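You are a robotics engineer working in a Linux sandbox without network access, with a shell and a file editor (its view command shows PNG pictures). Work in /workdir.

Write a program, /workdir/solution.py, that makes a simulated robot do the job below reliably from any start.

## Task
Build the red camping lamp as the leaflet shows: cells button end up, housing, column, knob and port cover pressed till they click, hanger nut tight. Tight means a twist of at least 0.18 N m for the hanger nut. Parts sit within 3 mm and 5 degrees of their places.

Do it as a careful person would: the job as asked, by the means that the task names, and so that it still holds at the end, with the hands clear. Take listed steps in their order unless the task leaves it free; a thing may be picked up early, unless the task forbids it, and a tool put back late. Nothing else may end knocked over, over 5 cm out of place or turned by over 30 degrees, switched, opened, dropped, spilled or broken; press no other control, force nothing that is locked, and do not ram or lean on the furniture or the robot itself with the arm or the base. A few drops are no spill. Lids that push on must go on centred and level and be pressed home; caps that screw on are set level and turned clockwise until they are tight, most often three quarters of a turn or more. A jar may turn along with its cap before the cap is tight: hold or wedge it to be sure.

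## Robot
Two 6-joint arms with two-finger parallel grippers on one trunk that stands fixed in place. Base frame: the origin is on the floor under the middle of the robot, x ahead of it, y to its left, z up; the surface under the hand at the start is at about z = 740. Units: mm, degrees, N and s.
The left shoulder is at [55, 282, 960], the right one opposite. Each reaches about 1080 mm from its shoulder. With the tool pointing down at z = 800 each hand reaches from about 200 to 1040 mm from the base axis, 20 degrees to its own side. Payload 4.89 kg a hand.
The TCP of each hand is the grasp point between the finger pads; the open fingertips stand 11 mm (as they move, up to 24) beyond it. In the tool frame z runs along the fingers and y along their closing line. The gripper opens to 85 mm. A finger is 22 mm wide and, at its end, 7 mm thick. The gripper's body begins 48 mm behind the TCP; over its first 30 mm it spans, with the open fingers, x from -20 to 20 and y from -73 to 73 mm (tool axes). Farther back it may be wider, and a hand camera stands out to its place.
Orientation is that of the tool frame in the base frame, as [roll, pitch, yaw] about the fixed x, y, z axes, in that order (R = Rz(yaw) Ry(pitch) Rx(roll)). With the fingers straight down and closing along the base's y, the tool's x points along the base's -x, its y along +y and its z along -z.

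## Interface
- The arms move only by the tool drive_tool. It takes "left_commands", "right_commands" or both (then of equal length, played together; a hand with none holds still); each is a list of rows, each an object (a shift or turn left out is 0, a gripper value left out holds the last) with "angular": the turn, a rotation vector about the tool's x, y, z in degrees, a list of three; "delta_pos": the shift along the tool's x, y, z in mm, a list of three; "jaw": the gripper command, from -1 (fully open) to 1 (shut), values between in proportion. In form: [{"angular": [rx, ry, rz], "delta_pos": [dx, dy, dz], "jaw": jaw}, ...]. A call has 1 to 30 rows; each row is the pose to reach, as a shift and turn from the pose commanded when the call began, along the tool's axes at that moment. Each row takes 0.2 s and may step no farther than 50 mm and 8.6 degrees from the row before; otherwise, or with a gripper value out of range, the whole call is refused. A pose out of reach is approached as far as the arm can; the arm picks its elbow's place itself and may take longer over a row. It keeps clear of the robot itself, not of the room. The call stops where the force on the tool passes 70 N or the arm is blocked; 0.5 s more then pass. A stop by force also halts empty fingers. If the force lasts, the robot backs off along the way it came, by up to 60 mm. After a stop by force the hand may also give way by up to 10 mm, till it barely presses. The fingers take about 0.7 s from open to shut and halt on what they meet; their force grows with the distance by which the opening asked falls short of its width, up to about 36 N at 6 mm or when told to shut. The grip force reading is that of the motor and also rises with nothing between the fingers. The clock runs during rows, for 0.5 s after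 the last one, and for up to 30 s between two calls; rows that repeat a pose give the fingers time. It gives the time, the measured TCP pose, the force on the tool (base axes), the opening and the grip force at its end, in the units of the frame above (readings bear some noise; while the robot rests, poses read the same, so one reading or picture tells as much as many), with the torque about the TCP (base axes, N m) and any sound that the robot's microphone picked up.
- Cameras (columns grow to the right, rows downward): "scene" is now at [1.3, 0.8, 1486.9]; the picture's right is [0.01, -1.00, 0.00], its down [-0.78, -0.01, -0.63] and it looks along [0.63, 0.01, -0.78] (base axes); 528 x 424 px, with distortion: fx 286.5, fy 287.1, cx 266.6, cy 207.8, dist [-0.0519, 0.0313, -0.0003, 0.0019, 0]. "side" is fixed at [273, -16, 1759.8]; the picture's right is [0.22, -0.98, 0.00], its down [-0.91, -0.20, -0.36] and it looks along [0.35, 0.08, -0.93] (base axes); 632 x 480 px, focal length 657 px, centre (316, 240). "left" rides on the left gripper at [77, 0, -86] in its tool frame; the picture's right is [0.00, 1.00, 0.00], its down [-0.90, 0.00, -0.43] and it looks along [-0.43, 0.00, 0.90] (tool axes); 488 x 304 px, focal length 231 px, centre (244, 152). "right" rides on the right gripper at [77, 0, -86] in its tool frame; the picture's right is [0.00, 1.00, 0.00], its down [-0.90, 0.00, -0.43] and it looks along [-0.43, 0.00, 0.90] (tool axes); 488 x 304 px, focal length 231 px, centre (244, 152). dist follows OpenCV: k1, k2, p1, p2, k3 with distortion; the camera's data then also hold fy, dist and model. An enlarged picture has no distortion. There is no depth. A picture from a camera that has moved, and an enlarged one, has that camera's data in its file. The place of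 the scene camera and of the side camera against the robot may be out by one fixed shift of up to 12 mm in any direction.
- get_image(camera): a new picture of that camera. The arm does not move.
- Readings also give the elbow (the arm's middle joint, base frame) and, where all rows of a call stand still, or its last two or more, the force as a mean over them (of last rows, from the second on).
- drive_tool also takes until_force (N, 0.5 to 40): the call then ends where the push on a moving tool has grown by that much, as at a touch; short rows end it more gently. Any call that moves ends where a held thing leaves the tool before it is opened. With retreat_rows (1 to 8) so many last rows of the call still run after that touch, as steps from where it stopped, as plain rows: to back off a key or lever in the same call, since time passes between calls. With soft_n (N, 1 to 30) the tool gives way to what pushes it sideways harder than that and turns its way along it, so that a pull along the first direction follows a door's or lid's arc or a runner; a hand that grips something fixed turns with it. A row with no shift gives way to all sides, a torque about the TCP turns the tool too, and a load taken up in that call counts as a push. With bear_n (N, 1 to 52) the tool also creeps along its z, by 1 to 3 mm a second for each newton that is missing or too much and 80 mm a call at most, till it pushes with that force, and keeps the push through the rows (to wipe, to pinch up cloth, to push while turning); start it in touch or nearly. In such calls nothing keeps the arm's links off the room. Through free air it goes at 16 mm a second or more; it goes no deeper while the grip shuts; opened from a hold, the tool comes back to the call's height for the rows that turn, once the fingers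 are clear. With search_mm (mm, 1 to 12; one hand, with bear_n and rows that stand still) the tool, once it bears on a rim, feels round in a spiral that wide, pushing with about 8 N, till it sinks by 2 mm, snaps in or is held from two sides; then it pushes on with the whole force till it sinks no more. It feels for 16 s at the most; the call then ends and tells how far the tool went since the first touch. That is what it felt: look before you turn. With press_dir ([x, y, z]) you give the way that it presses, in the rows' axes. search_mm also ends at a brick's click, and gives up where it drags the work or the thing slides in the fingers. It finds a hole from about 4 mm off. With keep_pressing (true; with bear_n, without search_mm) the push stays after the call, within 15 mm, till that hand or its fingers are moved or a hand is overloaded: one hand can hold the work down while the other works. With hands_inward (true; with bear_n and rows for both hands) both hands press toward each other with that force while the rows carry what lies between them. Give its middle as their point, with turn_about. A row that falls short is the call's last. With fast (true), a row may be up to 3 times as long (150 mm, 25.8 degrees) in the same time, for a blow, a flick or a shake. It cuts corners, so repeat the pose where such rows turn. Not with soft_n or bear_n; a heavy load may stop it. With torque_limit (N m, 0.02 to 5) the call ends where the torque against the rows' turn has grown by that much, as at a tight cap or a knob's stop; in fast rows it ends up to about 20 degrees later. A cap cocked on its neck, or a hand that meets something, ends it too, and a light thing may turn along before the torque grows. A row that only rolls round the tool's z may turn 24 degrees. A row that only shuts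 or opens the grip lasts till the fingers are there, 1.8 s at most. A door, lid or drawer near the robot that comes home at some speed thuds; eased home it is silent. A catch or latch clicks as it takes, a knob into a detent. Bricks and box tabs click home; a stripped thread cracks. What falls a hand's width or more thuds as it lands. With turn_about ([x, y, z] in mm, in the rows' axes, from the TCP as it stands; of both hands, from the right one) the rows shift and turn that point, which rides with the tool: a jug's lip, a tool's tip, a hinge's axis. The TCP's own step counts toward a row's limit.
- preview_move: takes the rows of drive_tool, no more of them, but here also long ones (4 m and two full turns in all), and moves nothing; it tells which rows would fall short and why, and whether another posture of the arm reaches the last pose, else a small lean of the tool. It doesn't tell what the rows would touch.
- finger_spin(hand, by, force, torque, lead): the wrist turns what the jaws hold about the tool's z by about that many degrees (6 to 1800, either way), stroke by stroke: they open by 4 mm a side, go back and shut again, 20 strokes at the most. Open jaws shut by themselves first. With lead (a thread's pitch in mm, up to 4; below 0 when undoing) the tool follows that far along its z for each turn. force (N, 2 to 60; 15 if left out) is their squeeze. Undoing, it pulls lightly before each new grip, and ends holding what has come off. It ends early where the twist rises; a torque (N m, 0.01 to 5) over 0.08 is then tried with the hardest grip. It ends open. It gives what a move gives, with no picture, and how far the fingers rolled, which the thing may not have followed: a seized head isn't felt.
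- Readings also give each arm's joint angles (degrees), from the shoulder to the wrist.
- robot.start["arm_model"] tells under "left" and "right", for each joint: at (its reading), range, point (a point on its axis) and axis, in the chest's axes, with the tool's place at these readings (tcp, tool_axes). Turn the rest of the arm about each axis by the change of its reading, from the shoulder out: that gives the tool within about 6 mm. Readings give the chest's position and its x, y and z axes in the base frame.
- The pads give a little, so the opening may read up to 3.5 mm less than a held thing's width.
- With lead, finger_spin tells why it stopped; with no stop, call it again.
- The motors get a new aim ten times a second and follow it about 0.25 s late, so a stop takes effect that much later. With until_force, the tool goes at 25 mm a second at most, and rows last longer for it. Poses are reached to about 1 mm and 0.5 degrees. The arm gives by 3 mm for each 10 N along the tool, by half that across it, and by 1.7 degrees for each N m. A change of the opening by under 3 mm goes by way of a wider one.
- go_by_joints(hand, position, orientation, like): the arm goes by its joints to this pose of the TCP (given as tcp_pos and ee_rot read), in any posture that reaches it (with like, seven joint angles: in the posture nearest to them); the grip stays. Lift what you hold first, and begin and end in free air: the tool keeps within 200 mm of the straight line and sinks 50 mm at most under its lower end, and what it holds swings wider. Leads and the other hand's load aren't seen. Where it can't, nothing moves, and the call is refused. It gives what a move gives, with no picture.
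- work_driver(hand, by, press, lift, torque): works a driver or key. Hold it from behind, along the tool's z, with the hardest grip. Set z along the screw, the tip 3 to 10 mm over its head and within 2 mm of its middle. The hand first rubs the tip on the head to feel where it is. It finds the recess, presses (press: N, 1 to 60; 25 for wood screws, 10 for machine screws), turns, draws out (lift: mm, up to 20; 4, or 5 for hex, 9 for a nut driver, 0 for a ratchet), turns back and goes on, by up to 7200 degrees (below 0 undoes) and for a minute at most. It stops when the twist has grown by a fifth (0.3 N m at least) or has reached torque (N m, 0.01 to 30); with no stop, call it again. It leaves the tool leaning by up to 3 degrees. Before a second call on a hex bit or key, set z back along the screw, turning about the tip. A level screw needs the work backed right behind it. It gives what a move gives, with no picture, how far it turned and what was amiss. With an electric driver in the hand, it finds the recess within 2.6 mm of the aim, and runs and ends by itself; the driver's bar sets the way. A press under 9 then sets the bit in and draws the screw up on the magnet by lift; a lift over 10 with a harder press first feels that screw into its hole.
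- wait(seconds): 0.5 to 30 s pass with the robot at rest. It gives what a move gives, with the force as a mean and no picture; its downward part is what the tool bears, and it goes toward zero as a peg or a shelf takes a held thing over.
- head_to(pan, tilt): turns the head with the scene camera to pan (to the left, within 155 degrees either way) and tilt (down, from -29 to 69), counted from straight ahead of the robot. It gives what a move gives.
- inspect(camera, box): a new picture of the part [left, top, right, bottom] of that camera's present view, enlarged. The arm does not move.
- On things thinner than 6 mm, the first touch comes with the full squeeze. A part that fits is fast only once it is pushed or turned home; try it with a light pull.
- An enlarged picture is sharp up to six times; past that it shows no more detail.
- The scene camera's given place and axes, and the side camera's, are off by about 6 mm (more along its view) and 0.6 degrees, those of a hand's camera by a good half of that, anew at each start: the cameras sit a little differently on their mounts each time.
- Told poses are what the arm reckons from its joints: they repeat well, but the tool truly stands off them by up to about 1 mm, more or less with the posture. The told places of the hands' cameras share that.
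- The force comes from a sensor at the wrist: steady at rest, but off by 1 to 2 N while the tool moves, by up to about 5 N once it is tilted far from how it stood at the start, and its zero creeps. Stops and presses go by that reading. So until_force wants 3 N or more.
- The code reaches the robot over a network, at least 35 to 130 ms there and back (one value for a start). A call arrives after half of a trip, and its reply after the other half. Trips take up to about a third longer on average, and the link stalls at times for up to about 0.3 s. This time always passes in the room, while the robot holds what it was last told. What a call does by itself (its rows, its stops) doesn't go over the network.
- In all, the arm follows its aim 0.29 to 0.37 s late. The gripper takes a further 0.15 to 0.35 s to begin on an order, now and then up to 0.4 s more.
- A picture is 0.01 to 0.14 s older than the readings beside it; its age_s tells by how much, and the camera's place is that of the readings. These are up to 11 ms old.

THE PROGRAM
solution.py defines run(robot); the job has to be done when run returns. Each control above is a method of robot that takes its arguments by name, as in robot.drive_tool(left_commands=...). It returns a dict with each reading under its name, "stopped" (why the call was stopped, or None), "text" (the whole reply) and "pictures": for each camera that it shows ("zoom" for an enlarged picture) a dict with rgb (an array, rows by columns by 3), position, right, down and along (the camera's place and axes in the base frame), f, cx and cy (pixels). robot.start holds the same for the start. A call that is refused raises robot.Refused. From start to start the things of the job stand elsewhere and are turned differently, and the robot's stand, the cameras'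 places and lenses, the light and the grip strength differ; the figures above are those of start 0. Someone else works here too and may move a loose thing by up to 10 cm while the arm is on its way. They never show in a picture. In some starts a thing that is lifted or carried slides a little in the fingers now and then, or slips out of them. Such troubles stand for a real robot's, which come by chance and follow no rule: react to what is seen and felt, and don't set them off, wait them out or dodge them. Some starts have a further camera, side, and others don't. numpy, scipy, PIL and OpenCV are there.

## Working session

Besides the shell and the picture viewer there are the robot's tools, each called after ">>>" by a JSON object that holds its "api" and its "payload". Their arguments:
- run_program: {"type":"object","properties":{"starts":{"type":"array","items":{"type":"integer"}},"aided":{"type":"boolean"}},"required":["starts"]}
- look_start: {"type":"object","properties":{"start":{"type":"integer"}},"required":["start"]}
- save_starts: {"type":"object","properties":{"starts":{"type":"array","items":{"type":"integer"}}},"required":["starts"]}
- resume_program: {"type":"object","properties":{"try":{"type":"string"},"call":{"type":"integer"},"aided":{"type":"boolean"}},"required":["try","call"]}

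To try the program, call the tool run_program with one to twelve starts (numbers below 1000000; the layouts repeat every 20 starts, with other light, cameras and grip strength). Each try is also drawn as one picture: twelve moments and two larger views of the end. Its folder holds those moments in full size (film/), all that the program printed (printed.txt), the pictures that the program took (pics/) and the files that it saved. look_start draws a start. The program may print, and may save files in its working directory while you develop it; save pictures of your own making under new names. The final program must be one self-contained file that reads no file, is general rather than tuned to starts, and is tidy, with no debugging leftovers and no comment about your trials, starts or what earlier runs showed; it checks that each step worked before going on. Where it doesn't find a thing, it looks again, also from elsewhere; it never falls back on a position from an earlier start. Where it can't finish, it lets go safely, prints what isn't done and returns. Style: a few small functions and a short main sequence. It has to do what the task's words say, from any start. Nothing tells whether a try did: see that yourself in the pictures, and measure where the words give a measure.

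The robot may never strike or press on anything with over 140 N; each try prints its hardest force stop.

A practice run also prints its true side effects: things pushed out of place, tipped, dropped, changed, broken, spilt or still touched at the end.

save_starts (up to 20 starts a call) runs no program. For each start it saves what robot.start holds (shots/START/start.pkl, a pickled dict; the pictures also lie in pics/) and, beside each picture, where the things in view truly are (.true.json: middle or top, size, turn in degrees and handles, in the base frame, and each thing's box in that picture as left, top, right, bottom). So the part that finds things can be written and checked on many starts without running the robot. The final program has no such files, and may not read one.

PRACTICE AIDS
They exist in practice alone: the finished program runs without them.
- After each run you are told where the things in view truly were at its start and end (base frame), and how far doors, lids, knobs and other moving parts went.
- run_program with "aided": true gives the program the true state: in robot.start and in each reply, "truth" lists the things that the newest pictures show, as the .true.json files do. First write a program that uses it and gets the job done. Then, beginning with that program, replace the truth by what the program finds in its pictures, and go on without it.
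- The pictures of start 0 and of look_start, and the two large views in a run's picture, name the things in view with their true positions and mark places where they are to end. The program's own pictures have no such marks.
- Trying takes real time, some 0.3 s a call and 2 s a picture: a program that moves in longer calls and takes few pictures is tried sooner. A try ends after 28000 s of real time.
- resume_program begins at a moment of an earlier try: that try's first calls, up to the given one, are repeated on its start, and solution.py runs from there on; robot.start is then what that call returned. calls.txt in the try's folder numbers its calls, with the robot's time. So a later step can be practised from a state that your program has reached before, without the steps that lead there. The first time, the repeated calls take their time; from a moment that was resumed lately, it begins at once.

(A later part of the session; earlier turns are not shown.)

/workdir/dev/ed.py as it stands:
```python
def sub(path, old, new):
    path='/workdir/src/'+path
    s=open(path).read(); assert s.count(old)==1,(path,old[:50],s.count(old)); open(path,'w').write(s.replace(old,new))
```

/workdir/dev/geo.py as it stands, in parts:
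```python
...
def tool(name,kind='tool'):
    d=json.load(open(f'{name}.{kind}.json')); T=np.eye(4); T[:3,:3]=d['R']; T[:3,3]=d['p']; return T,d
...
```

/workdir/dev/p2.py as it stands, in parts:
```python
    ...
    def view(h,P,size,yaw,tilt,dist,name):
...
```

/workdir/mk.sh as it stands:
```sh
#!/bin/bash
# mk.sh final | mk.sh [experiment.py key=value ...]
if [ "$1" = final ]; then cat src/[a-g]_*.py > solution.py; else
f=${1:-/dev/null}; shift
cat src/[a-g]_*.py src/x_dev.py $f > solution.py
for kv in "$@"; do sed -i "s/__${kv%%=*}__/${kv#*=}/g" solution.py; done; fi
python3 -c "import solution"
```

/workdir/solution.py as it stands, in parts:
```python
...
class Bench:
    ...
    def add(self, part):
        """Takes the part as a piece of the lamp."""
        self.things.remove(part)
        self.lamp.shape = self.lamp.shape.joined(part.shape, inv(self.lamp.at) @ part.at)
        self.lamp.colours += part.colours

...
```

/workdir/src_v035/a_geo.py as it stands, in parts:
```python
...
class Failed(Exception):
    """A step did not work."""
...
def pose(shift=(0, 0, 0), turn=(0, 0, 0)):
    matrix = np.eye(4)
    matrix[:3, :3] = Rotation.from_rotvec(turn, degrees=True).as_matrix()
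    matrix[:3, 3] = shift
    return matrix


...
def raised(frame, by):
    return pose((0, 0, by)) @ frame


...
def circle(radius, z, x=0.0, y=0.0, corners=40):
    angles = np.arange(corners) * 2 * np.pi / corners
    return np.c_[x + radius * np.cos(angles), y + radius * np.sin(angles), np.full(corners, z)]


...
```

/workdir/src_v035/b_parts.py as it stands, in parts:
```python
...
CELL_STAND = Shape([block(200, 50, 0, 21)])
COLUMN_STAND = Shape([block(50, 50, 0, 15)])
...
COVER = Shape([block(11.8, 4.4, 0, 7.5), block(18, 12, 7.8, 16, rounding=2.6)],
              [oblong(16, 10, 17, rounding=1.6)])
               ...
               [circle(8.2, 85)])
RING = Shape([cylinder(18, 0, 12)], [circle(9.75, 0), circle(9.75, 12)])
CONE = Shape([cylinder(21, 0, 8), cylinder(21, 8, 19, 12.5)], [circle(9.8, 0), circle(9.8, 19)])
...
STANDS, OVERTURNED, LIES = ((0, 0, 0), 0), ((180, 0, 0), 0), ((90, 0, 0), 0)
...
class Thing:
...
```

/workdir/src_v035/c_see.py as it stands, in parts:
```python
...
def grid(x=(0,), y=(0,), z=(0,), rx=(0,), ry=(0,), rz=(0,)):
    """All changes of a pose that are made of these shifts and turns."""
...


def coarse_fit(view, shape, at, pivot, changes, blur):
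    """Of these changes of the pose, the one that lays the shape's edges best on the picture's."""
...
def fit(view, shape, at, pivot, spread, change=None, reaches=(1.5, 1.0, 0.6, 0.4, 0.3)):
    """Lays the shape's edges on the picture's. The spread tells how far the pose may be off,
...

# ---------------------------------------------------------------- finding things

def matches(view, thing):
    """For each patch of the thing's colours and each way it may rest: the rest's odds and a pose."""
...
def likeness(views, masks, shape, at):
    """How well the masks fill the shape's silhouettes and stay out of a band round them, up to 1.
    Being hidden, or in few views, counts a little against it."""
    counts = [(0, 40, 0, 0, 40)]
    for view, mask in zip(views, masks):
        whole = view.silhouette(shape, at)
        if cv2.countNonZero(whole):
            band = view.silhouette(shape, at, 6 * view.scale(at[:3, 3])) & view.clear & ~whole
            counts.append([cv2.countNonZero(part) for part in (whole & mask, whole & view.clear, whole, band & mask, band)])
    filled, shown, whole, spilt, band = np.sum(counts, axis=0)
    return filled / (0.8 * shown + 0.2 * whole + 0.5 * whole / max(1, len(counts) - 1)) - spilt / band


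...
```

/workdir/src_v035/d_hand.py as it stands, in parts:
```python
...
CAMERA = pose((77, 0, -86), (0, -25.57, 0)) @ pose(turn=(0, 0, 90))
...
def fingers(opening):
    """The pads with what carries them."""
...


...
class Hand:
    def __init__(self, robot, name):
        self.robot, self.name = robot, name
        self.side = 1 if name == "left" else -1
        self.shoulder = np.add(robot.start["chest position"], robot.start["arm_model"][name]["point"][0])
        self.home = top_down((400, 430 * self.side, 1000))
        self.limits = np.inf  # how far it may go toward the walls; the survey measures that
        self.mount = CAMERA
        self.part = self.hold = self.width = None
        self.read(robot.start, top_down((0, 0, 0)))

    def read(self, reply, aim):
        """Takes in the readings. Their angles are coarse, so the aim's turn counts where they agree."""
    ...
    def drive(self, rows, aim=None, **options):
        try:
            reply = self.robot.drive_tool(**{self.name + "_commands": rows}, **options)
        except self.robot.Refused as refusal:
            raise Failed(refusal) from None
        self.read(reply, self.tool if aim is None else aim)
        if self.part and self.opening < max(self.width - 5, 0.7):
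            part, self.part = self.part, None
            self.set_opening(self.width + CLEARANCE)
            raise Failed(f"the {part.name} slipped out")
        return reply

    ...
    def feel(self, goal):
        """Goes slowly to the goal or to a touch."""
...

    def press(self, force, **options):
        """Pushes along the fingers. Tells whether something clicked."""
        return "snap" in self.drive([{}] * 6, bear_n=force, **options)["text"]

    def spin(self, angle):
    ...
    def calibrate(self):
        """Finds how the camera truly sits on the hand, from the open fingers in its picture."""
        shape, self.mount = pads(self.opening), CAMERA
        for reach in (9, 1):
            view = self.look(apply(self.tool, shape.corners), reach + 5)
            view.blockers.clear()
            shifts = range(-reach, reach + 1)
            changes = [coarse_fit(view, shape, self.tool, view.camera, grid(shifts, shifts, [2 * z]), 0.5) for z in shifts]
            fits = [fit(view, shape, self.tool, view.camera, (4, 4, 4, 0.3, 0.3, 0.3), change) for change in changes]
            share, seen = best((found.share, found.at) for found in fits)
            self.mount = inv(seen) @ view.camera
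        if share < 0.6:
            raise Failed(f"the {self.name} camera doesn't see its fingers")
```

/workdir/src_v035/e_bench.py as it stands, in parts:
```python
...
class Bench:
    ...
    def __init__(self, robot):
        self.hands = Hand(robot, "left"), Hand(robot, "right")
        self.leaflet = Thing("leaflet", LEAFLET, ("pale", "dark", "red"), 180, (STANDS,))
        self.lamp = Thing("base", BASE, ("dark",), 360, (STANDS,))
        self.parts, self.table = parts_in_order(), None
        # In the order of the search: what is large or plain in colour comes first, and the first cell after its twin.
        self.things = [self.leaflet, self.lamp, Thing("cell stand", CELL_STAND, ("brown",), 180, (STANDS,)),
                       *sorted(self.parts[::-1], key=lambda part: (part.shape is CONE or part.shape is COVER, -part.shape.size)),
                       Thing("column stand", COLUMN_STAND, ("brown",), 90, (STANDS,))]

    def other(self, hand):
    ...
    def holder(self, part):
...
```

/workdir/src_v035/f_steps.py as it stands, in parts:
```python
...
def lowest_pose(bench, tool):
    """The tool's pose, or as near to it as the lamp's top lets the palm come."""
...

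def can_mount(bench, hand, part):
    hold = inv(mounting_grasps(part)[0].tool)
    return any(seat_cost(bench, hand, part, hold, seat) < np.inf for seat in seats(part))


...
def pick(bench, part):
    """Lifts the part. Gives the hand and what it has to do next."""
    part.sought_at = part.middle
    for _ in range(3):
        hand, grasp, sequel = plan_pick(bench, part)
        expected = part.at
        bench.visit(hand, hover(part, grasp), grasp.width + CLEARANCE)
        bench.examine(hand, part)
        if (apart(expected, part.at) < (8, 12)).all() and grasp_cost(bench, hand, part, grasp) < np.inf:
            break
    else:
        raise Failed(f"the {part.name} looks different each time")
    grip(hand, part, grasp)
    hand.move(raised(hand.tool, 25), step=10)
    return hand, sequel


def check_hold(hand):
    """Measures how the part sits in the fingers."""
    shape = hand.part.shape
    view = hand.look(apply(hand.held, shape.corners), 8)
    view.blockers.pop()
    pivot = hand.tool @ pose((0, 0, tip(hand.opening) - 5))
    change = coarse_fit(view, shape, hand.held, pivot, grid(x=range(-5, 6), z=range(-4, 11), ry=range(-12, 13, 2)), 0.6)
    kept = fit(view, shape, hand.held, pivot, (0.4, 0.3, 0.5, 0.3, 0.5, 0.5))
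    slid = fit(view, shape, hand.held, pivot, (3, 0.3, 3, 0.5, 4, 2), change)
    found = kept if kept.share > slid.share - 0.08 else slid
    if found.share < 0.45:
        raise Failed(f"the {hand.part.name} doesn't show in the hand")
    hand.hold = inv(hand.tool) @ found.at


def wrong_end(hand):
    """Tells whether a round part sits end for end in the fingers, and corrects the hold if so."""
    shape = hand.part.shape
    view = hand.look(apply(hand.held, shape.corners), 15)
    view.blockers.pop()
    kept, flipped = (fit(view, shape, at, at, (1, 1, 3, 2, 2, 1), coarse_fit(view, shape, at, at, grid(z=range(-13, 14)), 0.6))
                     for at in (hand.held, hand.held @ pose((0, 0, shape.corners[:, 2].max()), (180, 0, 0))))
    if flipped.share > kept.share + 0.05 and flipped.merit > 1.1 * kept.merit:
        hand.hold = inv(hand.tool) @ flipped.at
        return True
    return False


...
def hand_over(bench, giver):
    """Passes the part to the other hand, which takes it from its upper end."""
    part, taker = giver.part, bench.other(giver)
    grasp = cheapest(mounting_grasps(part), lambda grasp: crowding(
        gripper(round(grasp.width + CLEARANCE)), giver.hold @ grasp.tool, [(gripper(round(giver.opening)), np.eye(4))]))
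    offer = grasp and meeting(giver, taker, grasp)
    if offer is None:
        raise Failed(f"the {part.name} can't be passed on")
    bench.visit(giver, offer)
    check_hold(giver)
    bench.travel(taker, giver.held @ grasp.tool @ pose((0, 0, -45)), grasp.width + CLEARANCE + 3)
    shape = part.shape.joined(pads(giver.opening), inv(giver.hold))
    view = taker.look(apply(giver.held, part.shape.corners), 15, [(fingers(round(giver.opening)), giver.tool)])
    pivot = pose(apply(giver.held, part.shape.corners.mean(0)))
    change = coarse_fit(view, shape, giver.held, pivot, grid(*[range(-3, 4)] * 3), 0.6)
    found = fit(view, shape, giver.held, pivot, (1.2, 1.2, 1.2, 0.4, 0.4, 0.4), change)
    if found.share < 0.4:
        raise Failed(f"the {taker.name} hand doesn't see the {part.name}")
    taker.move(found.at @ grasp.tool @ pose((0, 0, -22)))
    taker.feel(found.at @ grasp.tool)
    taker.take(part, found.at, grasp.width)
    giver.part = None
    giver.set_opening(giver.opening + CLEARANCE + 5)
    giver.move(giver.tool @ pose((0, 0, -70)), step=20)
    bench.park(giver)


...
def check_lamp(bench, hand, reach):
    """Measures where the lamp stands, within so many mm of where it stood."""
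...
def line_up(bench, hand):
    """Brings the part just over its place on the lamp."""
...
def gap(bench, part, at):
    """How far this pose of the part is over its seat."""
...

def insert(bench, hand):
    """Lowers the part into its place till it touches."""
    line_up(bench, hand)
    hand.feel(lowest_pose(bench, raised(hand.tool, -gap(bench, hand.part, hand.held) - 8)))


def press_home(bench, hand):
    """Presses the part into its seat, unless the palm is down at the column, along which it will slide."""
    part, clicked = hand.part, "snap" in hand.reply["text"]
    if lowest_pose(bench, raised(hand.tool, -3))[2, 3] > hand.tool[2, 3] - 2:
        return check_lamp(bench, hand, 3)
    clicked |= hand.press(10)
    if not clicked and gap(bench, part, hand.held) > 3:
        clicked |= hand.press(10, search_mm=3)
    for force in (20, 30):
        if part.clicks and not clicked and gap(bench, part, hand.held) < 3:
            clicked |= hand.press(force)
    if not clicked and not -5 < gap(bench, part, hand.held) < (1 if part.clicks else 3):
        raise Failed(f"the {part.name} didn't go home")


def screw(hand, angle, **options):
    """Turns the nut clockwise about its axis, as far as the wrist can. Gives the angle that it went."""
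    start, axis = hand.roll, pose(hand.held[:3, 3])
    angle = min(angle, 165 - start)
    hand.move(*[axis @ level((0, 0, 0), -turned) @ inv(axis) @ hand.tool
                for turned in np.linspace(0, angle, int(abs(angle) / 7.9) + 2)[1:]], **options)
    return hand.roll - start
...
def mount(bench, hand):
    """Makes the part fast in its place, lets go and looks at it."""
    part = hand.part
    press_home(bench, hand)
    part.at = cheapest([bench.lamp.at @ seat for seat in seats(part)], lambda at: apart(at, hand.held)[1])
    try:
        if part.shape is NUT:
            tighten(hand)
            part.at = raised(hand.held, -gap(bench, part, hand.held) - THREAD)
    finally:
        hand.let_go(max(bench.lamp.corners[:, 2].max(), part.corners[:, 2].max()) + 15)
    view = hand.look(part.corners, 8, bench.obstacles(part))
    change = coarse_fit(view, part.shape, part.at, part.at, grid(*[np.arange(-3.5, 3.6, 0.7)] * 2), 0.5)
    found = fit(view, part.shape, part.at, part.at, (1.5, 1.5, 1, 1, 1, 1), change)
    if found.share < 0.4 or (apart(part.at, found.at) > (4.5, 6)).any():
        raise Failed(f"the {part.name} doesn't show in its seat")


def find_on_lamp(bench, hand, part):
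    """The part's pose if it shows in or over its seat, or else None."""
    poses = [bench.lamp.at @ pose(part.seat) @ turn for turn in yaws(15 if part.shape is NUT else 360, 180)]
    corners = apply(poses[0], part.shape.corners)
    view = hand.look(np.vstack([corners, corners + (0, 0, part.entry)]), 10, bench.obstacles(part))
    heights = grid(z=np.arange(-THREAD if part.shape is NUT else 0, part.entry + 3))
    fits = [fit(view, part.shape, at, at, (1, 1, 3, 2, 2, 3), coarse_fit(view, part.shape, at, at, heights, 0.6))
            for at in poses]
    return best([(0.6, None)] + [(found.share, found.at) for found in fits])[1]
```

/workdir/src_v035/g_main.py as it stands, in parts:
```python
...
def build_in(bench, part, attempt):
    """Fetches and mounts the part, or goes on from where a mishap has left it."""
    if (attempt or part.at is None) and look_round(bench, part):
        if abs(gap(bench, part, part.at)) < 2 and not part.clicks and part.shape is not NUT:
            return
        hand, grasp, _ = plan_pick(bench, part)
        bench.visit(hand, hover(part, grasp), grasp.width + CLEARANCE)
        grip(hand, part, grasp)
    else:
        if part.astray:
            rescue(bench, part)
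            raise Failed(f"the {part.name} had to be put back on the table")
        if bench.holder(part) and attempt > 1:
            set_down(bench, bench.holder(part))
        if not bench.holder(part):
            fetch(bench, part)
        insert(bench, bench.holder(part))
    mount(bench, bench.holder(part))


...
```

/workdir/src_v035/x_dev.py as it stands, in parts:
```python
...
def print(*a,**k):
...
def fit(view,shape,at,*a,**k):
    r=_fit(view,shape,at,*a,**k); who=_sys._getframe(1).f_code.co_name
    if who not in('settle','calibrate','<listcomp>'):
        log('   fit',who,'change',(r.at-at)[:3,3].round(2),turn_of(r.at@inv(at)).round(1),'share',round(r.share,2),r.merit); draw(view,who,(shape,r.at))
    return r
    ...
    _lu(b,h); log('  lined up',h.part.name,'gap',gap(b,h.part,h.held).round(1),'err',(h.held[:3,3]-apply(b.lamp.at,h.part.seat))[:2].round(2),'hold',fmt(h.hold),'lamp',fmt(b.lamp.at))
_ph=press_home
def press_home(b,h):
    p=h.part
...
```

```bash
cd /workdir && cat > /tmp/p6.py <<'EOF'
import sys; sys.path.insert(0,'dev')
from ed import sub
sub('b_parts.py','[circle(9.75, 0), circle(9.75, 12)])','[circle(9.75, 0), circle(18, 2.1), circle(18, 9.9), circle(9.75, 12)])')
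sub('f_steps.py','''    part.sought_at = part.middle
    for _ in range(3):''','''    part.sought_at = part.middle
    for _ in range(4):''')
sub('f_steps.py','''def insert(bench, hand):
    """Lowers the part into its place till it touches."""
    line_up(bench, hand)
    hand.feel(lowest_pose(bench, raised(hand.tool, -gap(bench, hand.part, hand.held) - 8)))


def press_home(bench, hand):
    """Presses the part into its seat, unless the palm is down at the column, along which it will slide."""
    part, clicked = hand.part, "snap" in hand.reply["text"]
    if lowest_pose(bench, raised(hand.tool, -3))[2, 3] > hand.tool[2, 3] - 2:
        return check_lamp(bench, hand, 3)
    clicked |= hand.press(10)
    if not clicked and gap(bench, part, hand.held) > 3:
        clicked |= hand.press(10, search_mm=3)
    for force in (20, 30):
        if part.clicks and not clicked and gap(bench, part, hand.held) < 3:
            clicked |= hand.press(force)
    if not clicked and not -5 < gap(bench, part, hand.held) < (1 if part.clicks else 3):
        raise Failed(f"the {part.name} didn't go home")
''','''def insert(bench, hand):
    """Lowers the part till it touches. If that is early, it is pushed on, or its hole is felt for."""
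    def lower():
        hand.feel(lowest_pose(bench, raised(hand.tool, -gap(bench, hand.part, hand.held) - 8)))

    def early():
        return not (hand.clicked or palm_is_down(bench, hand)) and gap(bench, hand.part, hand.held) > 3

    hand.clicked = False
    lower()
    if not palm_is_down(bench, hand):
        hand.press(10)
    if early() and hand.force[2] < 5:
        lower()
    if early():
        hand.press(10, search_mm=3)


def press_home(bench, hand):
    """Presses the part till it clicks, if it is one that does, and checks that it is home."""
    part = hand.part
    for force in (20, 30):
        if part.clicks and not hand.clicked and gap(bench, part, hand.held) < 3:
            hand.press(force)
    if not hand.clicked and not -5 < gap(bench, part, hand.held) < (1 if part.clicks else 3):
        raise Failed(f"the {part.name} didn't go home")
''')
sub('f_steps.py','''def can_mount(''','''def palm_is_down(bench, hand):
    return lowest_pose(bench, raised(hand.tool, -3))[2, 3] > hand.tool[2, 3] - 2


def can_mount(''')
sub('f_steps.py','''    """Makes the part fast in its place, lets go and looks at it."""
    part = hand.part
    press_home(bench, hand)
''','''    """Makes the part fast in its place, lets go and looks at it.
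    Where the column's top is in the palm's way, the part slides down the rest of the column."""
    part = hand.part
    insert(bench, hand)
    if palm_is_down(bench, hand):
        check_lamp(bench, hand, 3)
    else:
        press_home(bench, hand)
''')
sub('g_main.py','        insert(bench, bench.holder(part))\n','        line_up(bench, bench.holder(part))\n')
sub('d_hand.py','''        """Pushes along the fingers. Tells whether something clicked."""
        return "snap" in self.drive([{}] * 6, bear_n=force, **options)["text"]
''','''        """Pushes along the fingers."""
        self.drive([{}] * 6, bear_n=force, **options)
''')
sub('d_hand.py','''        self.read(reply, self.tool if aim is None else aim)
''','''        self.read(reply, self.tool if aim is None else aim)
        self.clicked |= "snap" in reply["text"]
''')
sub('d_hand.py','''        self.mount = CAMERA
        self.part =''','''        self.mount, self.clicked = CAMERA, False
        self.part =''')
EOF
python3 /tmp/p6.py && ./mk.sh && grep -h "pressed" runs/0{20,21,23,35}_*/log.txt | awk '{n=$(NF-2); g=$NF; a[n]=a[n]" "g} END{for(k in a) print k":"a[k]}'; grep -h -B3 "pressed \(port cover\|knob\|housing\|column\)" runs/0{21,23,35}_*/log.txt | grep -c snap;  grep -h "pressed \(port cover\|knob\|housing\|column\)" runs/0{21,23,35}_*/log.txt | wc -l; grep -h "bear_n': 20" runs/0{20,21,23,35}_*/log.txt | wc -l
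```

```text
column: -0.6 -1.0 0.4 0.1 -1.3 -0.9 -0.6 0.2 -1.1 -1.5 -0.8 -0.7 -0.9 -1.4 -1.0 -0.7 -0.5 -3.7 1.6 -0.9 -1.1
nut: -1.3 -1.0 -3.6 -1.8 -0.8 0.4 0.1 -0.2 0.1 0.1 0.6 -0.2 -1.2 -0.2 -0.9 -0.4 -0.8 -1.1 -0.1 -0.7
diffuser: -0.5 0.5 4.5 -0.0 -0.1 -0.2 0.0 0.0 0.3 0.1 0.2 -0.2 -0.2 0.0 -0.1 0.2 -0.3 0.3 0.5 1.4 0.2
board: 0.2 -0.1 0.2 0.2 -0.1 0.0 -0.3 -0.3 0.5 0.1 -2.5 0.2 -0.4 -0.1 -0.2 0.3 -0.1 -0.2 -0.1 0.4 0.2 0.4
cell: -0.1 0.2 -0.1 -0.2 0.6 0.7 0.2 0.3 0.6 0.2 -0.1 0.9 0.0 0.1 -0.4 0.1 0.4 -0.4 -0.3 0.2 -0.5 0.2 0.7 -0.0 0.1 0.3 0.3 0.0 0.3 0.2 -0.2 -0.3 0.4 0.5 -0.0 -0.1 1.1 0.1 1.0 0.1 0.1 -0.4 0.7 -0.5
ring: 25.5 24.9 23.7 24.3 24.9 25.2 25.8 25.3 25.9 25.6 25.6 25.9 24.7 25.0 26.4 20.1 28.8 25.8 25.0 25.9 25.6 25.5
cone: 16.3 16.1 15.7 15.6 17.5 15.9 16.7 16.5 16.6 16.3 16.8 17.0 16.1 16.0 16.8 17.0 15.6 16.9 15.9 16.4 16.6
knob: 0.8 1.2 1.5 0.6 0.2 0.8 0.6 0.7 0.4 0.3 1.0 0.5 1.1 1.2 0.9 1.9 0.5 0.8 1.3 1.9 0.4 0.2 1.0 0.3
hood: -0.6 0.9 -0.7 -0.7 0.3 -0.2 -0.8 -0.4 -0.5 -0.9 0.6 -0.8 0.1 -0.4 -0.3 -0.2 -0.6 -0.0 0.2 -0.1
cover: 0.2 0.6 0.9 0.5 -0.3 0.1 -0.2 -0.3 0.2 -0.2 1.6 0.2 -0.2 -0.2 1.6 0.2 1.8 0.0 -1.0 2.0 0.6 -0.0
housing: -0.4 -0.5 -0.0 -0.5 -0.1 -0.1 -0.2 -0.5 -0.3 -0.4 -0.5 -0.4 -0.1 -0.3 -0.1 0.1 0.1 -0.1 -0.3 -0.1 -0.6
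70
72
2
```

```bash
cd /workdir && ./mk.sh final && awk 'length>120{print FILENAME":"FNR": "length}' src/[a-g]_*.py; python3 -m pyflakes solution.py 2>&1 | head; python3 - <<'EOF'
import ast,re
s=open('solution.py').read(); t=ast.parse(s)
names=set()
for n in ast.walk(t):
    if isinstance(n,(ast.FunctionDef,ast.ClassDef)): names.add(n.name)
    if isinstance(n,ast.alias): names.add(n.asname or n.name)
for n in t.body:
    if isinstance(n,ast.Assign):
        for x in ast.walk(n.targets[0]):
            if isinstance(x,ast.Name): names.add(x.id)
print([n for n in names if len(re.findall(r'\b'+re.escape(n)+r'\b',s))<2])
print(sorted([(n.end_lineno-n.lineno+1,n.name) for n in ast.walk(t) if isinstance(n,ast.FunctionDef)])[-12:], len(s.split('\n')))
EOF
```

```text
src/c_see.py:201: 124
src/d_hand.py:210: 123
src/e_bench.py:13: 129
src/f_steps.py:164: 127
python3.13: No module named pyflakes
['run']
[(17, 'covering'), (17, 'parts_in_order'), (18, 'build_in'), (18, 'edges'), (18, 'find_astray'), (18, 'plan_pick'), (18, 'set_down'), (21, 'mount'), (23, 'look_round'), (25, 'fit'), (25, 'hand_over'), (25, 'line_up')] 1375
```

```bash
cd /workdir && cat > /tmp/p7.py <<'EOF'
import sys; sys.path.insert(0,'dev')
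from ed import sub
sub('c_see.py','''            counts.append([cv2.countNonZero(part) for part in (whole & mask, whole & view.clear, whole, band & mask, band)])
''','''            areas = whole & mask, whole & view.clear, whole, band & mask, band
            counts.append([cv2.countNonZero(area) for area in areas])
''')
sub('d_hand.py','''            shifts = range(-reach, reach + 1)
            changes = [coarse_fit(view, shape, self.tool, view.camera, grid(shifts, shifts, [2 * z]), 0.5) for z in shifts]
            fits = [fit(view, shape, self.tool, view.camera, (4, 4, 4, 0.3, 0.3, 0.3), change) for change in changes]
''','''            shifts = range(-reach, reach + 1)
            fits = [search(view, shape, self.tool, view.camera, (4, 4, 4, 0.3, 0.3, 0.3), grid(shifts, shifts, [2 * z]))
                    for z in shifts]
''')
sub('c_see.py','''

# ---------------------------------------------------------------- finding things''','''

def search(view, shape, at, pivot, spread, changes):
    """A fit that starts from the best of these changes of the pose."""
    return fit(view, shape, at, pivot, spread, coarse_fit(view, shape, at, pivot, changes, 0.55))


# ---------------------------------------------------------------- finding things''')
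sub('e_bench.py','''        self.things = [self.leaflet, self.lamp, Thing("cell stand", CELL_STAND, ("brown",), 180, (STANDS,)),
                       *sorted(self.parts[::-1], key=lambda part: (part.shape is CONE or part.shape is COVER, -part.shape.size)),
                       Thing("column stand", COLUMN_STAND, ("brown",), 90, (STANDS,))]
''','''        self.things = [self.leaflet, self.lamp, Thing("cell stand", CELL_STAND, ("brown",), 180, (STANDS,)),
                       *sorted(self.parts[::-1], key=lambda part: (part.shape in (CONE, COVER), -part.shape.size)),
                       Thing("column stand", COLUMN_STAND, ("brown",), 90, (STANDS,))]
''')
sub('f_steps.py','''    kept, flipped = (fit(view, shape, at, at, (1, 1, 3, 2, 2, 1), coarse_fit(view, shape, at, at, grid(z=range(-13, 14)), 0.6))
''','''    kept, flipped = (search(view, shape, at, at, (1, 1, 3, 2, 2, 1), grid(z=range(-13, 14)))
''')
sub('f_steps.py','''    change = coarse_fit(view, shape, hand.held, pivot, grid(x=range(-5, 6), z=range(-4, 11), ry=range(-12, 13, 2)), 0.6)
    kept = fit(view, shape, hand.held, pivot, (0.4, 0.3, 0.5, 0.3, 0.5, 0.5))
    slid = fit(view, shape, hand.held, pivot, (3, 0.3, 3, 0.5, 4, 2), change)
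''','''    slides = grid(x=range(-5, 6), z=range(-4, 11), ry=range(-12, 13, 2))
    kept = fit(view, shape, hand.held, pivot, (0.4, 0.3, 0.5, 0.3, 0.5, 0.5))
    slid = search(view, shape, hand.held, pivot, (3, 0.3, 3, 0.5, 4, 2), slides)
''')
sub('f_steps.py','''    change = coarse_fit(view, shape, giver.held, pivot, grid(*[range(-3, 4)] * 3), 0.6)
    found = fit(view, shape, giver.held, pivot, (1.2, 1.2, 1.2, 0.4, 0.4, 0.4), change)
''','''    found = search(view, shape, giver.held, pivot, (1.2, 1.2, 1.2, 0.4, 0.4, 0.4), grid(*[range(-3, 4)] * 3))
''')
sub('f_steps.py','''    change = coarse_fit(view, part.shape, part.at, part.at, grid(*[np.arange(-3.5, 3.6, 0.7)] * 2), 0.5)
    found = fit(view, part.shape, part.at, part.at, (1.5, 1.5, 1, 1, 1, 1), change)
''','''    found = search(view, part.shape, part.at, part.at, (1.5, 1.5, 1, 1, 1, 1), grid(*[np.arange(-3.5, 3.6, 0.7)] * 2))
''')
sub('f_steps.py','''    fits = [fit(view, part.shape, at, at, (1, 1, 3, 2, 2, 3), coarse_fit(view, part.shape, at, at, heights, 0.6))
            for at in poses]
''','''    fits = [search(view, part.shape, at, at, (1, 1, 3, 2, 2, 3), heights) for at in poses]
''')
sub('x_dev.py','''who=_sys._getframe(1).f_code.co_name
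    if who not in('settle',''','''who=_sys._getframe(1).f_code.co_name
    if who=='search': who=_sys._getframe(2).f_code.co_name
    if who not in('settle',''')
sub('x_dev.py','''_ph=press_home
def press_home(b,h):''','''_ph=insert
def insert(b,h):''')
EOF
python3 /tmp/p7.py && ./mk.sh final && awk 'length>120{print FILENAME":"FNR": "length}' src/[a-g]_*.py; cat dev/t_cal.py | head -30; cat dev/allfake.sh
```

```text
import sys,pickle,glob,time; sys.path[:0]=['/workdir']
import solution as S, numpy as np, cv2
np.set_printoptions(suppress=True,linewidth=200)
out=[]
_fit=S.fit; sh=[]
def fit(*a,**k):
    r=_fit(*a,**k); sh.append(round(r.share,2)); return r
S.fit=fit
class R:
    def __init__(s,k): s.start=pickle.load(open(f'/workdir/shots/{k}/start.pkl','rb'))
    def inspect(s,camera,box):
        p=dict(s.start['pictures'][camera]); l,t,r,b=box; z=min(488/(r-l),304/(b-t))
        cx,cy=(l+r)/2,(t+b)/2
        M=np.array([[z,0,244-z*cx+(z-1)/2],[0,z,152-z*cy+(z-1)/2]])
        p['rgb']=cv2.warpAffine(p['rgb'],M,(488,304),flags=cv2.INTER_CUBIC,borderMode=cv2.BORDER_REPLICATE); p['f']*=z; p['cx']=244+z*(244-cx); p['cy']=152+z*(152-cy)
        return dict(pictures=dict(zoom=p))
for k in [*range(20),64,*range(100,139)]:
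    r=R(k); line=f'{k:4d}'
    for n in('left','right'):
        h=S.Hand(r,n); sh.clear()
        try: h.calibrate()
        except S.Failed: pass
        d=S.inv(S.CAMERA)@h.mount; out.append([*d[:3,3],*S.turn_of(d),max(sh[-3:])]); line+=f"  {n[0]} {d[:3,3].round(1)} {max(sh[:-3])} {max(sh[-3:])}"
    if min(out[-1][-1],out[-2][-1])<.72 or np.abs(np.array(out[-2:])[:,:3]).max()>9: print(line)
o=np.array(out); print('mean',o.mean(0).round(2),'std',o.std(0).round(2),'max',np.abs(o).max(0).round(1),np.percentile(o[:,-1],[0,5,25,50]))
(python3 dev/t_fake.py 20 21 22 23 24 25 26 27 28 29 > /tmp/f1.txt 2>&1 &  python3 dev/t_fake.py 30 31 32 33 34 35 36 37 38 39 > /tmp/f2.txt 2>&1; wait); cat /tmp/f1.txt /tmp/f2.txt | grep -v -E "built|^$|^calls" | sed 's/ at \[.*//; s/^ *[0-9.]* *plan//' | cut -c1-110 | tr '\n' '|' | sed 's/|==/\n/g; s/  */ /g'
```

```bash
cd /workdir && time python3 dev/t_cal.py | tail -8; ./mk.sh; cp -r src src_v036
```

```text
  64  l [-0.7 -1.3 10.3] 0.87 0.87  r [ 1.4  2.5 -5.8] 0.75 0.72
 102  l [-0.1  1.8 -5.9] 0.85 0.85  r [-0.9 -2.8  9.4] 0.86 0.84
 130  l [-3.2 -0.8 -0.1] 0.87 0.87  r [-1.2 -2.2  9.5] 0.85 0.86
 133  l [ 2.2 -1.9 -0.8] 0.72 0.7  r [ 1.1  2.  -1.7] 0.79 0.79
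mean [-0.19  0.59 -0.78  0.2   0.04  0.01  0.82] std [1.94 2.01 4.37 0.18 0.22 0.21 0.05] max [ 5.9  5.  10.3  0.6  0.6  0.5  0.9] [0.7    0.7395 0.79   0.84  ]
real	0m33.279s
user	0m30.171s
sys	0m3.368s
```

>>> {"api": "run_program", "payload": {"starts": [140,141,142,143,145,148,149,150]}}

```text
start 140: the program ran to its end; ended at 689 s after 372 calls; force stops 0; side effects: none; picture: runs/036_start140/film.png
truly, at the start (base frame, mm): lamp base middle [639.0, 0.0, 758.0], turned -152.0 degrees; green cell middle [813.0, 394.0, 773.0], turned -39.0 degrees; green cell middle [711.0, 277.0, 773.0], turned 140.0 degrees; circuit board middle [701.0, 178.0, 744.0], turned -91.0 degrees; cooling ring middle [517.0, 62.0, 746.0], turned 0.0 degrees; reflector cone middle [797.0, -286.0, 749.0], turned -136.0 degrees; white diffuser middle [661.0, -252.0, 777.0], turned -47.0 degrees; red hood middle [704.0, -381.0, 746.0], turned 93.0 degrees; red housing middle [585.0, 418.0, 772.0], turned -70.0 degrees; yellow knob middle [661.0, 279.0, 748.0], turned 146.0 degrees; port cover middle [696.0, 125.0, 748.0], turned 131.0 degrees; light column middle [574.0, -135.0, 799.0], turned -80.0 degrees; hanger nut middle [855.0, -185.0, 759.0], turned 112.0 degrees; cell stand middle [605.0, 245.0, 751.0], turned -90.0 degrees; column stand middle [574.0, -135.0, 748.0], turned -80.0 degrees; leaflet middle [896.0, 69.0, 873.0], turned -94.0 degrees
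truly, at the end (base frame, mm): lamp base middle [642.0, 2.0, 758.0], turned -152.0 degrees; green cell middle [650.0, -2.0, 779.0], turned -26.0 degrees; green cell middle [672.0, 11.0, 779.0], turned 123.0 degrees; circuit board middle [652.0, 23.0, 778.0], turned 28.0 degrees; cooling ring middle [658.0, 11.0, 832.0], turned -1.0 degrees; reflector cone middle [658.0, 11.0, 848.0], turned -124.0 degrees; white diffuser middle [658.0, 11.0, 863.0], turned -18.0 degrees; red hood middle [658.0, 10.0, 907.0], turned 122.0 degrees; red housing middle [658.0, 11.0, 799.0], turned -56.0 degrees; yellow knob middle [597.0, 0.0, 774.0], turned 130.0 degrees; port cover middle [617.0, -35.0, 768.0], turned -151.0 degrees; light column middle [658.0, 11.0, 870.0], turned -66.0 degrees; hanger nut middle [658.0, 11.0, 932.0], turned -116.0 degrees; cell stand middle [605.0, 245.0, 751.0], turned -90.0 degrees; column stand middle [574.0, -135.0, 748.0], turned -80.0 degrees
The lamp is built.

start 141: the program ran to its end; ended at 822 s after 452 calls; force stops 0; side effects: none; picture: runs/036_start141/film.png
truly, at the start (base frame, mm): lamp base middle [683.0, -24.0, 758.0], turned -93.0 degrees; green cell middle [544.0, 342.0, 773.0], turned 150.0 degrees; green cell middle [711.0, 115.0, 773.0], turned -160.0 degrees; circuit board middle [802.0, 13.0, 744.0], turned -145.0 degrees; cooling ring middle [911.0, -302.0, 746.0], turned 98.0 degrees; reflector cone middle [633.0, -189.0, 749.0], turned -118.0 degrees; white diffuser middle [677.0, -446.0, 777.0], turned 151.0 degrees; red hood middle [574.0, -71.0, 746.0], turned 57.0 degrees; red housing middle [759.0, 389.0, 772.0], turned -128.0 degrees; yellow knob middle [794.0, 96.0, 748.0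], turned -123.0 degrees; port cover middle [794.0, 180.0, 748.0], turned 153.0 degrees; light column middle [551.0, -159.0, 799.0], turned -87.0 degrees; hanger nut middle [722.0, -194.0, 759.0], turned 97.0 degrees; column stand middle [551.0, -159.0, 748.0], turned -87.0 degrees; cell stand middle [655.0, 195.0, 751.0], turned -90.0 degrees
truly, at the end (base frame, mm): lamp base middle [684.0, -23.0, 758.0], turned -94.0 degrees; green cell middle [694.0, 7.0, 779.0], turned 112.0 degrees; green cell middle [692.0, -18.0, 779.0], turned 121.0 degrees; circuit board middle [670.0, -3.0, 778.0], turned 86.0 degrees; cooling ring middle [685.0, -5.0, 832.0], turned 42.0 degrees; reflector cone middle [686.0, -5.0, 848.0], turned -91.0 degrees; white diffuser middle [686.0, -5.0, 863.0], turned -163.0 degrees; red hood middle [686.0, -5.0, 907.0], turned 53.0 degrees; red housing middle [686.0, -5.0, 799.0], turned -132.0 degrees; yellow knob middle [662.0, -61.0, 774.0], turned -67.0 degrees; port cover middle [702.0, -64.0, 768.0], turned 86.0 degrees; light column middle [686.0, -5.0, 870.0], turned -75.0 degrees; hanger nut middle [686.0, -5.0, 932.0], turned -110.0 degrees; column stand middle [551.0, -159.0, 748.0], turned -87.0 degrees; cell stand middle [655.0, 195.0, 751.0], turned -90.0 degrees
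Mishap: the first cell slipped out.
Mishap: the diffuser slipped out.
The lamp is built.

start 142: the program ran to its end; ended at 667 s after 371 calls; force stops 0; side effects: none; picture: runs/036_start142/film.png
truly, at the start (base frame, mm): lamp base middle [637.0, -56.0, 758.0], turned 1.0 degrees; green cell middle [477.0, 344.0, 773.0], turned 152.0 degrees; green cell middle [468.0, 88.0, 773.0], turned -165.0 degrees; circuit board middle [654.0, 346.0, 744.0], turned -89.0 degrees; cooling ring middle [677.0, -399.0, 746.0], turned 84.0 degrees; reflector cone middle [731.0, -478.0, 749.0], turned 26.0 degrees; white diffuser middle [702.0, -240.0, 777.0], turned -164.0 degrees; red hood middle [523.0, -151.0, 746.0], turned 72.0 degrees; red housing middle [876.0, 236.0, 772.0], turned -148.0 degrees; yellow knob middle [511.0, 10.0, 748.0], turned -81.0 degrees; port cover middle [644.0, -168.0, 748.0], turned 2.0 degrees; light column middle [620.0, -226.0, 799.0], turned -92.0 degrees; hanger nut middle [718.0, -327.0, 759.0], turned 44.0 degrees; cell stand middle [605.0, 145.0, 751.0], turned -90.0 degrees; column stand middle [620.0, -226.0, 748.0], turned -92.0 degrees
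truly, at the end (base frame, mm): lamp base middle [638.0, -56.0, 758.0], turned 1.0 degrees; green cell middle [608.0, -49.0, 779.0], turned 123.0 degrees; green cell middle [632.0, -48.0, 779.0], turned -135.0 degrees; circuit board middle [620.0, -71.0, 778.0], turned -179.0 degrees; cooling ring middle [620.0, -55.0, 832.0], turned 108.0 degrees; reflector cone middle [620.0, -56.0, 848.0], turned 61.0 degrees; white diffuser middle [619.0, -56.0, 863.0], turned -148.0 degrees; red hood middle [620.0, -56.0, 907.0], turned 73.0 degrees; red housing middle [620.0, -56.0, 799.0], turned -101.0 degrees; yellow knob middle [678.0, -75.0, 774.0], turned -95.0 degrees; port cover middle [677.0, -35.0, 768.0], turned 1.0 degrees; light column middle [620.0, -56.0, 870.0], turned -75.0 degrees; hanger nut middle [620.0, -56.0, 932.0], turned -121.0 degrees; column stand middle [620.0, -226.0, 748.0], turned -92.0 degrees; cell stand middle [605.0, 145.0, 751.0], turned -90.0 degrees
The lamp is built.

start 143: the program ran to its end; ended at 621 s after 359 calls; force stops 0; side effects: none; picture: runs/036_start143/film.png
truly, at the start (base frame, mm): lamp base middle [530.0, -25.0, 758.0], turned -175.0 degrees; green cell middle [706.0, -44.0, 773.0], turned 62.0 degrees; green cell middle [698.0, 5.0, 773.0], turned 163.0 degrees; circuit board middle [770.0, -24.0, 744.0], turned -108.0 degrees; cooling ring middle [770.0, -256.0, 746.0], turned 38.0 degrees; reflector cone middle [691.0, -504.0, 749.0], turned 172.0 degrees; white diffuser middle [667.0, -248.0, 777.0], turned -7.0 degrees; red hood middle [693.0, -406.0, 746.0], turned 34.0 degrees; red housing middle [538.0, 298.0, 772.0], turned -57.0 degrees; yellow knob middle [792.0,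 54.0, 748.0], turned 60.0 degrees; port cover middle [776.0, -168.0, 748.0], turned -91.0 degrees; light column middle [594.0, -134.0, 799.0], turned -107.0 degrees; hanger nut middle [575.0, -298.0, 759.0], turned 160.0 degrees; cell stand middle [655.0, 145.0, 751.0], turned -90.0 degrees; column stand middle [594.0, -134.0, 748.0], turned -107.0 degrees
truly, at the end (base frame, mm): lamp base middle [531.0, -21.0, 758.0], turned -177.0 degrees; green cell middle [562.0, -26.0, 779.0], turned 65.0 degrees; green cell middle [536.0, -28.0, 779.0], turned 151.0 degrees; circuit board middle [548.0, -7.0, 778.0], turned 3.0 degrees; cooling ring middle [549.0, -20.0, 832.0], turned 60.0 degrees; reflector cone middle [549.0, -19.0, 848.0], turned -82.0 degrees; white diffuser middle [549.0, -20.0, 863.0], turned 11.0 degrees; red hood middle [548.0, -20.0, 907.0], turned 67.0 degrees; red housing middle [549.0, -20.0, 799.0], turned -55.0 degrees; yellow knob middle [490.0, -3.0, 774.0], turned 47.0 degrees; port cover middle [492.0, -43.0, 768.0], turned 3.0 degrees; light column middle [549.0, -20.0, 870.0], turned -105.0 degrees; hanger nut middle [549.0, -20.0, 932.0], turned -42.0 degrees; column stand middle [594.0, -134.0, 748.0], turned -107.0 degrees
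The lamp is built.

start 145: the program ran to its end; ended at 737 s after 395 calls; force stops 0; side effects: none; picture: runs/036_start145/film.png
truly, at the start (base frame, mm): lamp base middle [562.0, -237.0, 758.0], turned 154.0 degrees; green cell middle [579.0, 359.0, 773.0], turned -82.0 degrees; green cell middle [673.0, 148.0, 773.0], turned -44.0 degrees; circuit board middle [762.0, -5.0, 744.0], turned 12.0 degrees; cooling ring middle [678.0, -57.0, 746.0], turned 124.0 degrees; reflector cone middle [473.0, 47.0, 749.0], turned 169.0 degrees; white diffuser middle [645.0, -454.0, 777.0], turned 177.0 degrees; red hood middle [566.0, -123.0, 746.0], turned -100.0 degrees; red housing middle [480.0, 386.0, 772.0], turned -146.0 degrees; yellow knob middle [677.0, 41.0, 748.0], turned -114.0 degrees; port cover middle [674.0, -135.0, 748.0], turned 131.0 degrees; light column middle [597.0, 7.0, 799.0], turned -57.0 degrees; hanger nut middle [579.0, -405.0, 759.0], turned 112.0 degrees; column stand middle [597.0, 7.0, 748.0], turned -57.0 degrees; cell stand middle [605.0, 245.0, 751.0], turned -90.0 degrees; leaflet middle [909.0, -27.0, 873.0], turned -91.0 degrees
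truly, at the end (base frame, mm): lamp base middle [565.0, -238.0, 758.0], turned 155.0 degrees; green cell middle [590.0, -256.0, 779.0], turned -121.0 degrees; green cell middle [567.0, -247.0, 779.0], turned -54.0 degrees; circuit board middle [587.0, -232.0, 778.0], turned -25.0 degrees; cooling ring middle [581.0, -245.0, 832.0], turned 102.0 degrees; reflector cone middle [581.0, -246.0, 848.0], turned 155.0 degrees; white diffuser middle [581.0, -246.0, 863.0], turned -102.0 degrees; red hood middle [580.0, -245.0, 907.0], turned -126.0 degrees; red housing middle [581.0, -245.0, 799.0], turned -170.0 degrees; yellow knob middle [537.0, -203.0, 774.0], turned -154.0 degrees; port cover middle [520.0, -239.0, 768.0], turned 155.0 degrees; light column middle [581.0, -245.0, 870.0], turned -82.0 degrees; hanger nut middle [581.0, -245.0, 932.0], turned 169.0 degrees; cell stand middle [605.0, 245.0, 751.0], turned -90.0 degrees
The lamp is built.

start 148: the program ran to its end; ended at 807 s after 444 calls; force stops 0; side effects: none; picture: runs/036_start148/film.png
truly, at the start (base frame, mm): lamp base middle [538.0, 4.0, 758.0], turned -172.0 degrees; green cell middle [554.0, 269.0, 773.0], turned -92.0 degrees; green cell middle [633.0, 76.0, 773.0], turned -53.0 degrees; circuit board middle [911.0, 269.0, 744.0], turned -119.0 degrees; cooling ring middle [668.0, -7.0, 746.0], turned -25.0 degrees; reflector cone middle [691.0, -311.0, 749.0], turned -112.0 degrees; white diffuser middle [713.0, -103.0, 777.0], turned 140.0 degrees; red hood middle [639.0, -210.0, 746.0], turned 153.0 degrees; red housing middle [630.0, 471.0, 772.0], turned 129.0 degrees; yellow knob middle [684.0, 82.0, 748.0], turned -98.0 degrees; port cover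 middle [561.0, 100.0, 748.0], turned 57.0 degrees; light column middle [605.0, -120.0, 799.0], turned -90.0 degrees; hanger nut middle [628.0, -335.0, 759.0], turned 93.0 degrees; cell stand middle [605.0, 245.0, 751.0], turned -90.0 degrees; column stand middle [605.0, -120.0, 748.0], turned -90.0 degrees
truly, at the end (base frame, mm): lamp base middle [540.0, 5.0, 758.0], turned -172.0 degrees; green cell middle [572.0, 3.0, 779.0], turned -115.0 degrees; green cell middle [547.0, -1.0, 779.0], turned -16.0 degrees; circuit board middle [556.0, 21.0, 778.0], turned 8.0 degrees; cooling ring middle [558.0, 8.0, 832.0], turned -18.0 degrees; reflector cone middle [558.0, 8.0, 848.0], turned -55.0 degrees; white diffuser middle [559.0, 8.0, 863.0], turned 148.0 degrees; red hood middle [557.0, 8.0, 907.0], turned 176.0 degrees; red housing middle [558.0, 8.0, 799.0], turned 122.0 degrees; yellow knob middle [498.0, 20.0, 774.0], turned -120.0 degrees; port cover middle [504.0, -20.0, 768.0], turned 7.0 degrees; light column middle [558.0, 8.0, 870.0], turned -82.0 degrees; hanger nut middle [558.0, 8.0, 932.0], turned -84.0 degrees; cell stand middle [605.0, 245.0, 751.0], turned -90.0 degrees; column stand middle [605.0, -120.0, 748.0], turned -90.0 degrees
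Mishap: the board slipped out.
Mishap: the fingers missed the ring.
The lamp is built.

start 149: the program ran to its end; ended at 728 s after 410 calls; force stops 0; side effects: none; picture: runs/036_start149/film.png
truly, at the start (base frame, mm): lamp base middle [575.0, 32.0, 758.0], turned -142.0 degrees; green cell middle [656.0, 270.0, 773.0], turned -10.0 degrees; green cell middle [682.0, 159.0, 773.0], turned -94.0 degrees; circuit board middle [793.0, 346.0, 744.0], turned -109.0 degrees; cooling ring middle [544.0, -329.0, 746.0], turned -146.0 degrees; reflector cone middle [412.0, -108.0, 749.0], turned 87.0 degrees; white diffuser middle [627.0, -449.0, 777.0], turned 71.0 degrees; red hood middle [712.0, -268.0, 746.0], turned -176.0 degrees; red housing middle [448.0, 186.0, 772.0], turned -49.0 degrees; yellow knob middle [682.0, 80.0, 748.0], turned 115.0 degrees; port cover middle [751.0, -20.0, 748.0], turned 176.0 degrees; light column middle [607.0, -118.0, 799.0], turned -119.0 degrees; hanger nut middle [844.0, -287.0, 759.0], turned -77.0 degrees; cell stand middle [605.0, 245.0, 751.0], turned -90.0 degrees; leaflet middle [890.0, 65.0, 873.0], turned -94.0 degrees; column stand middle [607.0, -118.0, 748.0], turned -119.0 degrees
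truly, at the end (base frame, mm): lamp base middle [579.0, 33.0, 758.0], turned -141.0 degrees; green cell middle [607.0, 47.0, 779.0], turned -31.0 degrees; green cell middle [588.0, 32.0, 779.0], turned -40.0 degrees; circuit board middle [584.0, 56.0, 778.0], turned 39.0 degrees; cooling ring middle [593.0, 44.0, 832.0], turned -92.0 degrees; reflector cone middle [593.0, 44.0, 848.0], turned 95.0 degrees; white diffuser middle [593.0, 44.0, 863.0], turned 125.0 degrees; red hood middle [592.0, 45.0, 907.0], turned -152.0 degrees; red housing middle [593.0, 45.0, 799.0], turned -86.0 degrees; yellow knob middle [535.0, 24.0, 774.0], turned 123.0 degrees; port cover middle [560.0, -7.0, 768.0], turned -141.0 degrees; light column middle [593.0, 45.0, 870.0], turned -110.0 degrees; hanger nut middle [593.0, 45.0, 932.0], turned 80.0 degrees; cell stand middle [605.0, 245.0, 751.0], turned -90.0 degrees
Mishap: the nut slipped out.
The lamp is built.

start 150: the program ran to its end; ended at 638 s after 369 calls; force stops 0; side effects: none; picture: runs/036_start150/film.png
truly, at the start (base frame, mm): lamp base middle [624.0, -7.0, 758.0], turned -86.0 degrees; green cell middle [674.0, 389.0, 773.0], turned -179.0 degrees; green cell middle [734.0, 127.0, 773.0], turned -121.0 degrees; circuit board middle [724.0, 5.0, 744.0], turned 1.0 degrees; cooling ring middle [566.0, -381.0, 746.0], turned 120.0 degrees; reflector cone middle [720.0, -102.0, 749.0], turned -95.0 degrees; white diffuser middle [688.0, -446.0, 777.0], turned -86.0 degrees; red hood middle [705.0, -196.0, 746.0], turned 133.0 degrees; red housing middle [529.0, 284.0, 772.0], turned -101.0 degrees; yellow knob middle [530.0, 84.0, 748.0], turned 67.0 degrees; port cover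 middle [534.0, 166.0, 748.0], turned 81.0 degrees; light column middle [517.0, -139.0, 799.0], turned -75.0 degrees; hanger nut middle [804.0, -329.0, 759.0], turned -25.0 degrees; cell stand middle [605.0, 245.0, 751.0], turned -90.0 degrees; column stand middle [517.0, -139.0, 748.0], turned -75.0 degrees; leaflet middle [885.0, 71.0, 873.0], turned -87.0 degrees
truly, at the end (base frame, mm): lamp base middle [626.0, -6.0, 758.0], turned -87.0 degrees; green cell middle [631.0, 26.0, 779.0], turned 155.0 degrees; green cell middle [632.0, 0.0, 779.0], turned 168.0 degrees; circuit board middle [611.0, 12.0, 778.0], turned 93.0 degrees; cooling ring middle [624.0, 12.0, 832.0], turned 154.0 degrees; reflector cone middle [625.0, 12.0, 848.0], turned -135.0 degrees; white diffuser middle [625.0, 13.0, 863.0], turned -18.0 degrees; red hood middle [624.0, 13.0, 907.0], turned 144.0 degrees; red housing middle [625.0, 12.0, 799.0], turned -115.0 degrees; yellow knob middle [608.0, -47.0, 774.0], turned 149.0 degrees; port cover middle [648.0, -44.0, 768.0], turned 93.0 degrees; light column middle [625.0, 12.0, 870.0], turned -71.0 degrees; hanger nut middle [625.0, 12.0, 932.0], turned 139.0 degrees; cell stand middle [605.0, 245.0, 751.0], turned -90.0 degrees; column stand middle [517.0, -139.0, 748.0], turned -75.0 degrees
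The lamp is built.
```

```bash
cd /workdir; python3 dev/sum.py $(cd runs; ls -d 035_* 036_*) | cut -c1-260
```

```text
first cell   rec 0.77 _lamp 0.78 _hold 0.84 err 0.96 mount 0.87 m_mm 1.97 m_deg 0.79 _lamp 0.17 | gap -0.4 1.1 
second cell  rec 0.78 _lamp 0.75 _hold 0.79 err 1.10 mount 0.90 m_mm 2.13 m_deg 0.71 | gap -0.7 0.6 
board        rec 0.84 _hold 0.72 _over 0.64 _lamp 0.69 err 0.96 mount 0.85 m_mm 1.55 m_deg 2.80 _lamp 0.18 | gap -0.4 1.9 
port cover   rec 0.63 _lamp 0.55 _hold 0.25 err 0.59 mount 0.84 m_mm 1.16 m_deg 0.79 _lamp 0.34 _over 0.77 | gap -1.0 2.0 m m m p10 m m m m m m m m m m
knob         rec 0.87 _lamp 0.63 _hold 0.94 err 1.14 mount 0.96 m_mm 2.37 m_deg 1.06 | gap 0.2 2.3 p10 m p10 m m m m m m m m m m p10
housing      rec 0.14 _lamp 0.58 _hold 0.60 err 0.91 mount 0.75 m_mm 0.93 m_deg 0.81 | gap -6.9 0.1 m m m m m m m m m m m m m m
column       rec 0.67 _lamp 0.80 _hold 0.58 err 1.26 mount 0.67 m_mm 2.02 m_deg 1.00 | gap -3.7 1.6 m m p10 p10 m m m m m m m m m m
ring         rec 0.81 _hold 0.28 _lamp 0.72 err 0.73 mount 0.80 m_mm 1.65 m_deg 3.14 | gap 20.1 28.8 
cone         rec 0.81 _hold 0.90 _lamp 0.72 err 0.96 mount 0.97 m_mm 1.45 m_deg 0.55 | gap 14.8 17.0 
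diffuser     rec 0.85 _hold 0.53 _lamp 0.73 err 0.98 mount 0.97 m_mm 6.35 m_deg 0.60 _lamp 0.23 _over 0.79 expr> 0.96 | gap -0.5 1.4 
hood         rec 0.84 _lamp 0.15 _hold 0.84 _lamp 0.70 err 0.87 mount 0.86 m_mm 1.50 m_deg 1.02 | gap -1.2 0.3 
nut          rec 0.75 _hold 0.75 _lamp 0.58 err 1.08 mount 0.79 m_mm 3.51 m_deg 1.61 _lamp 0.03 | gap -1.1 2.9 
```

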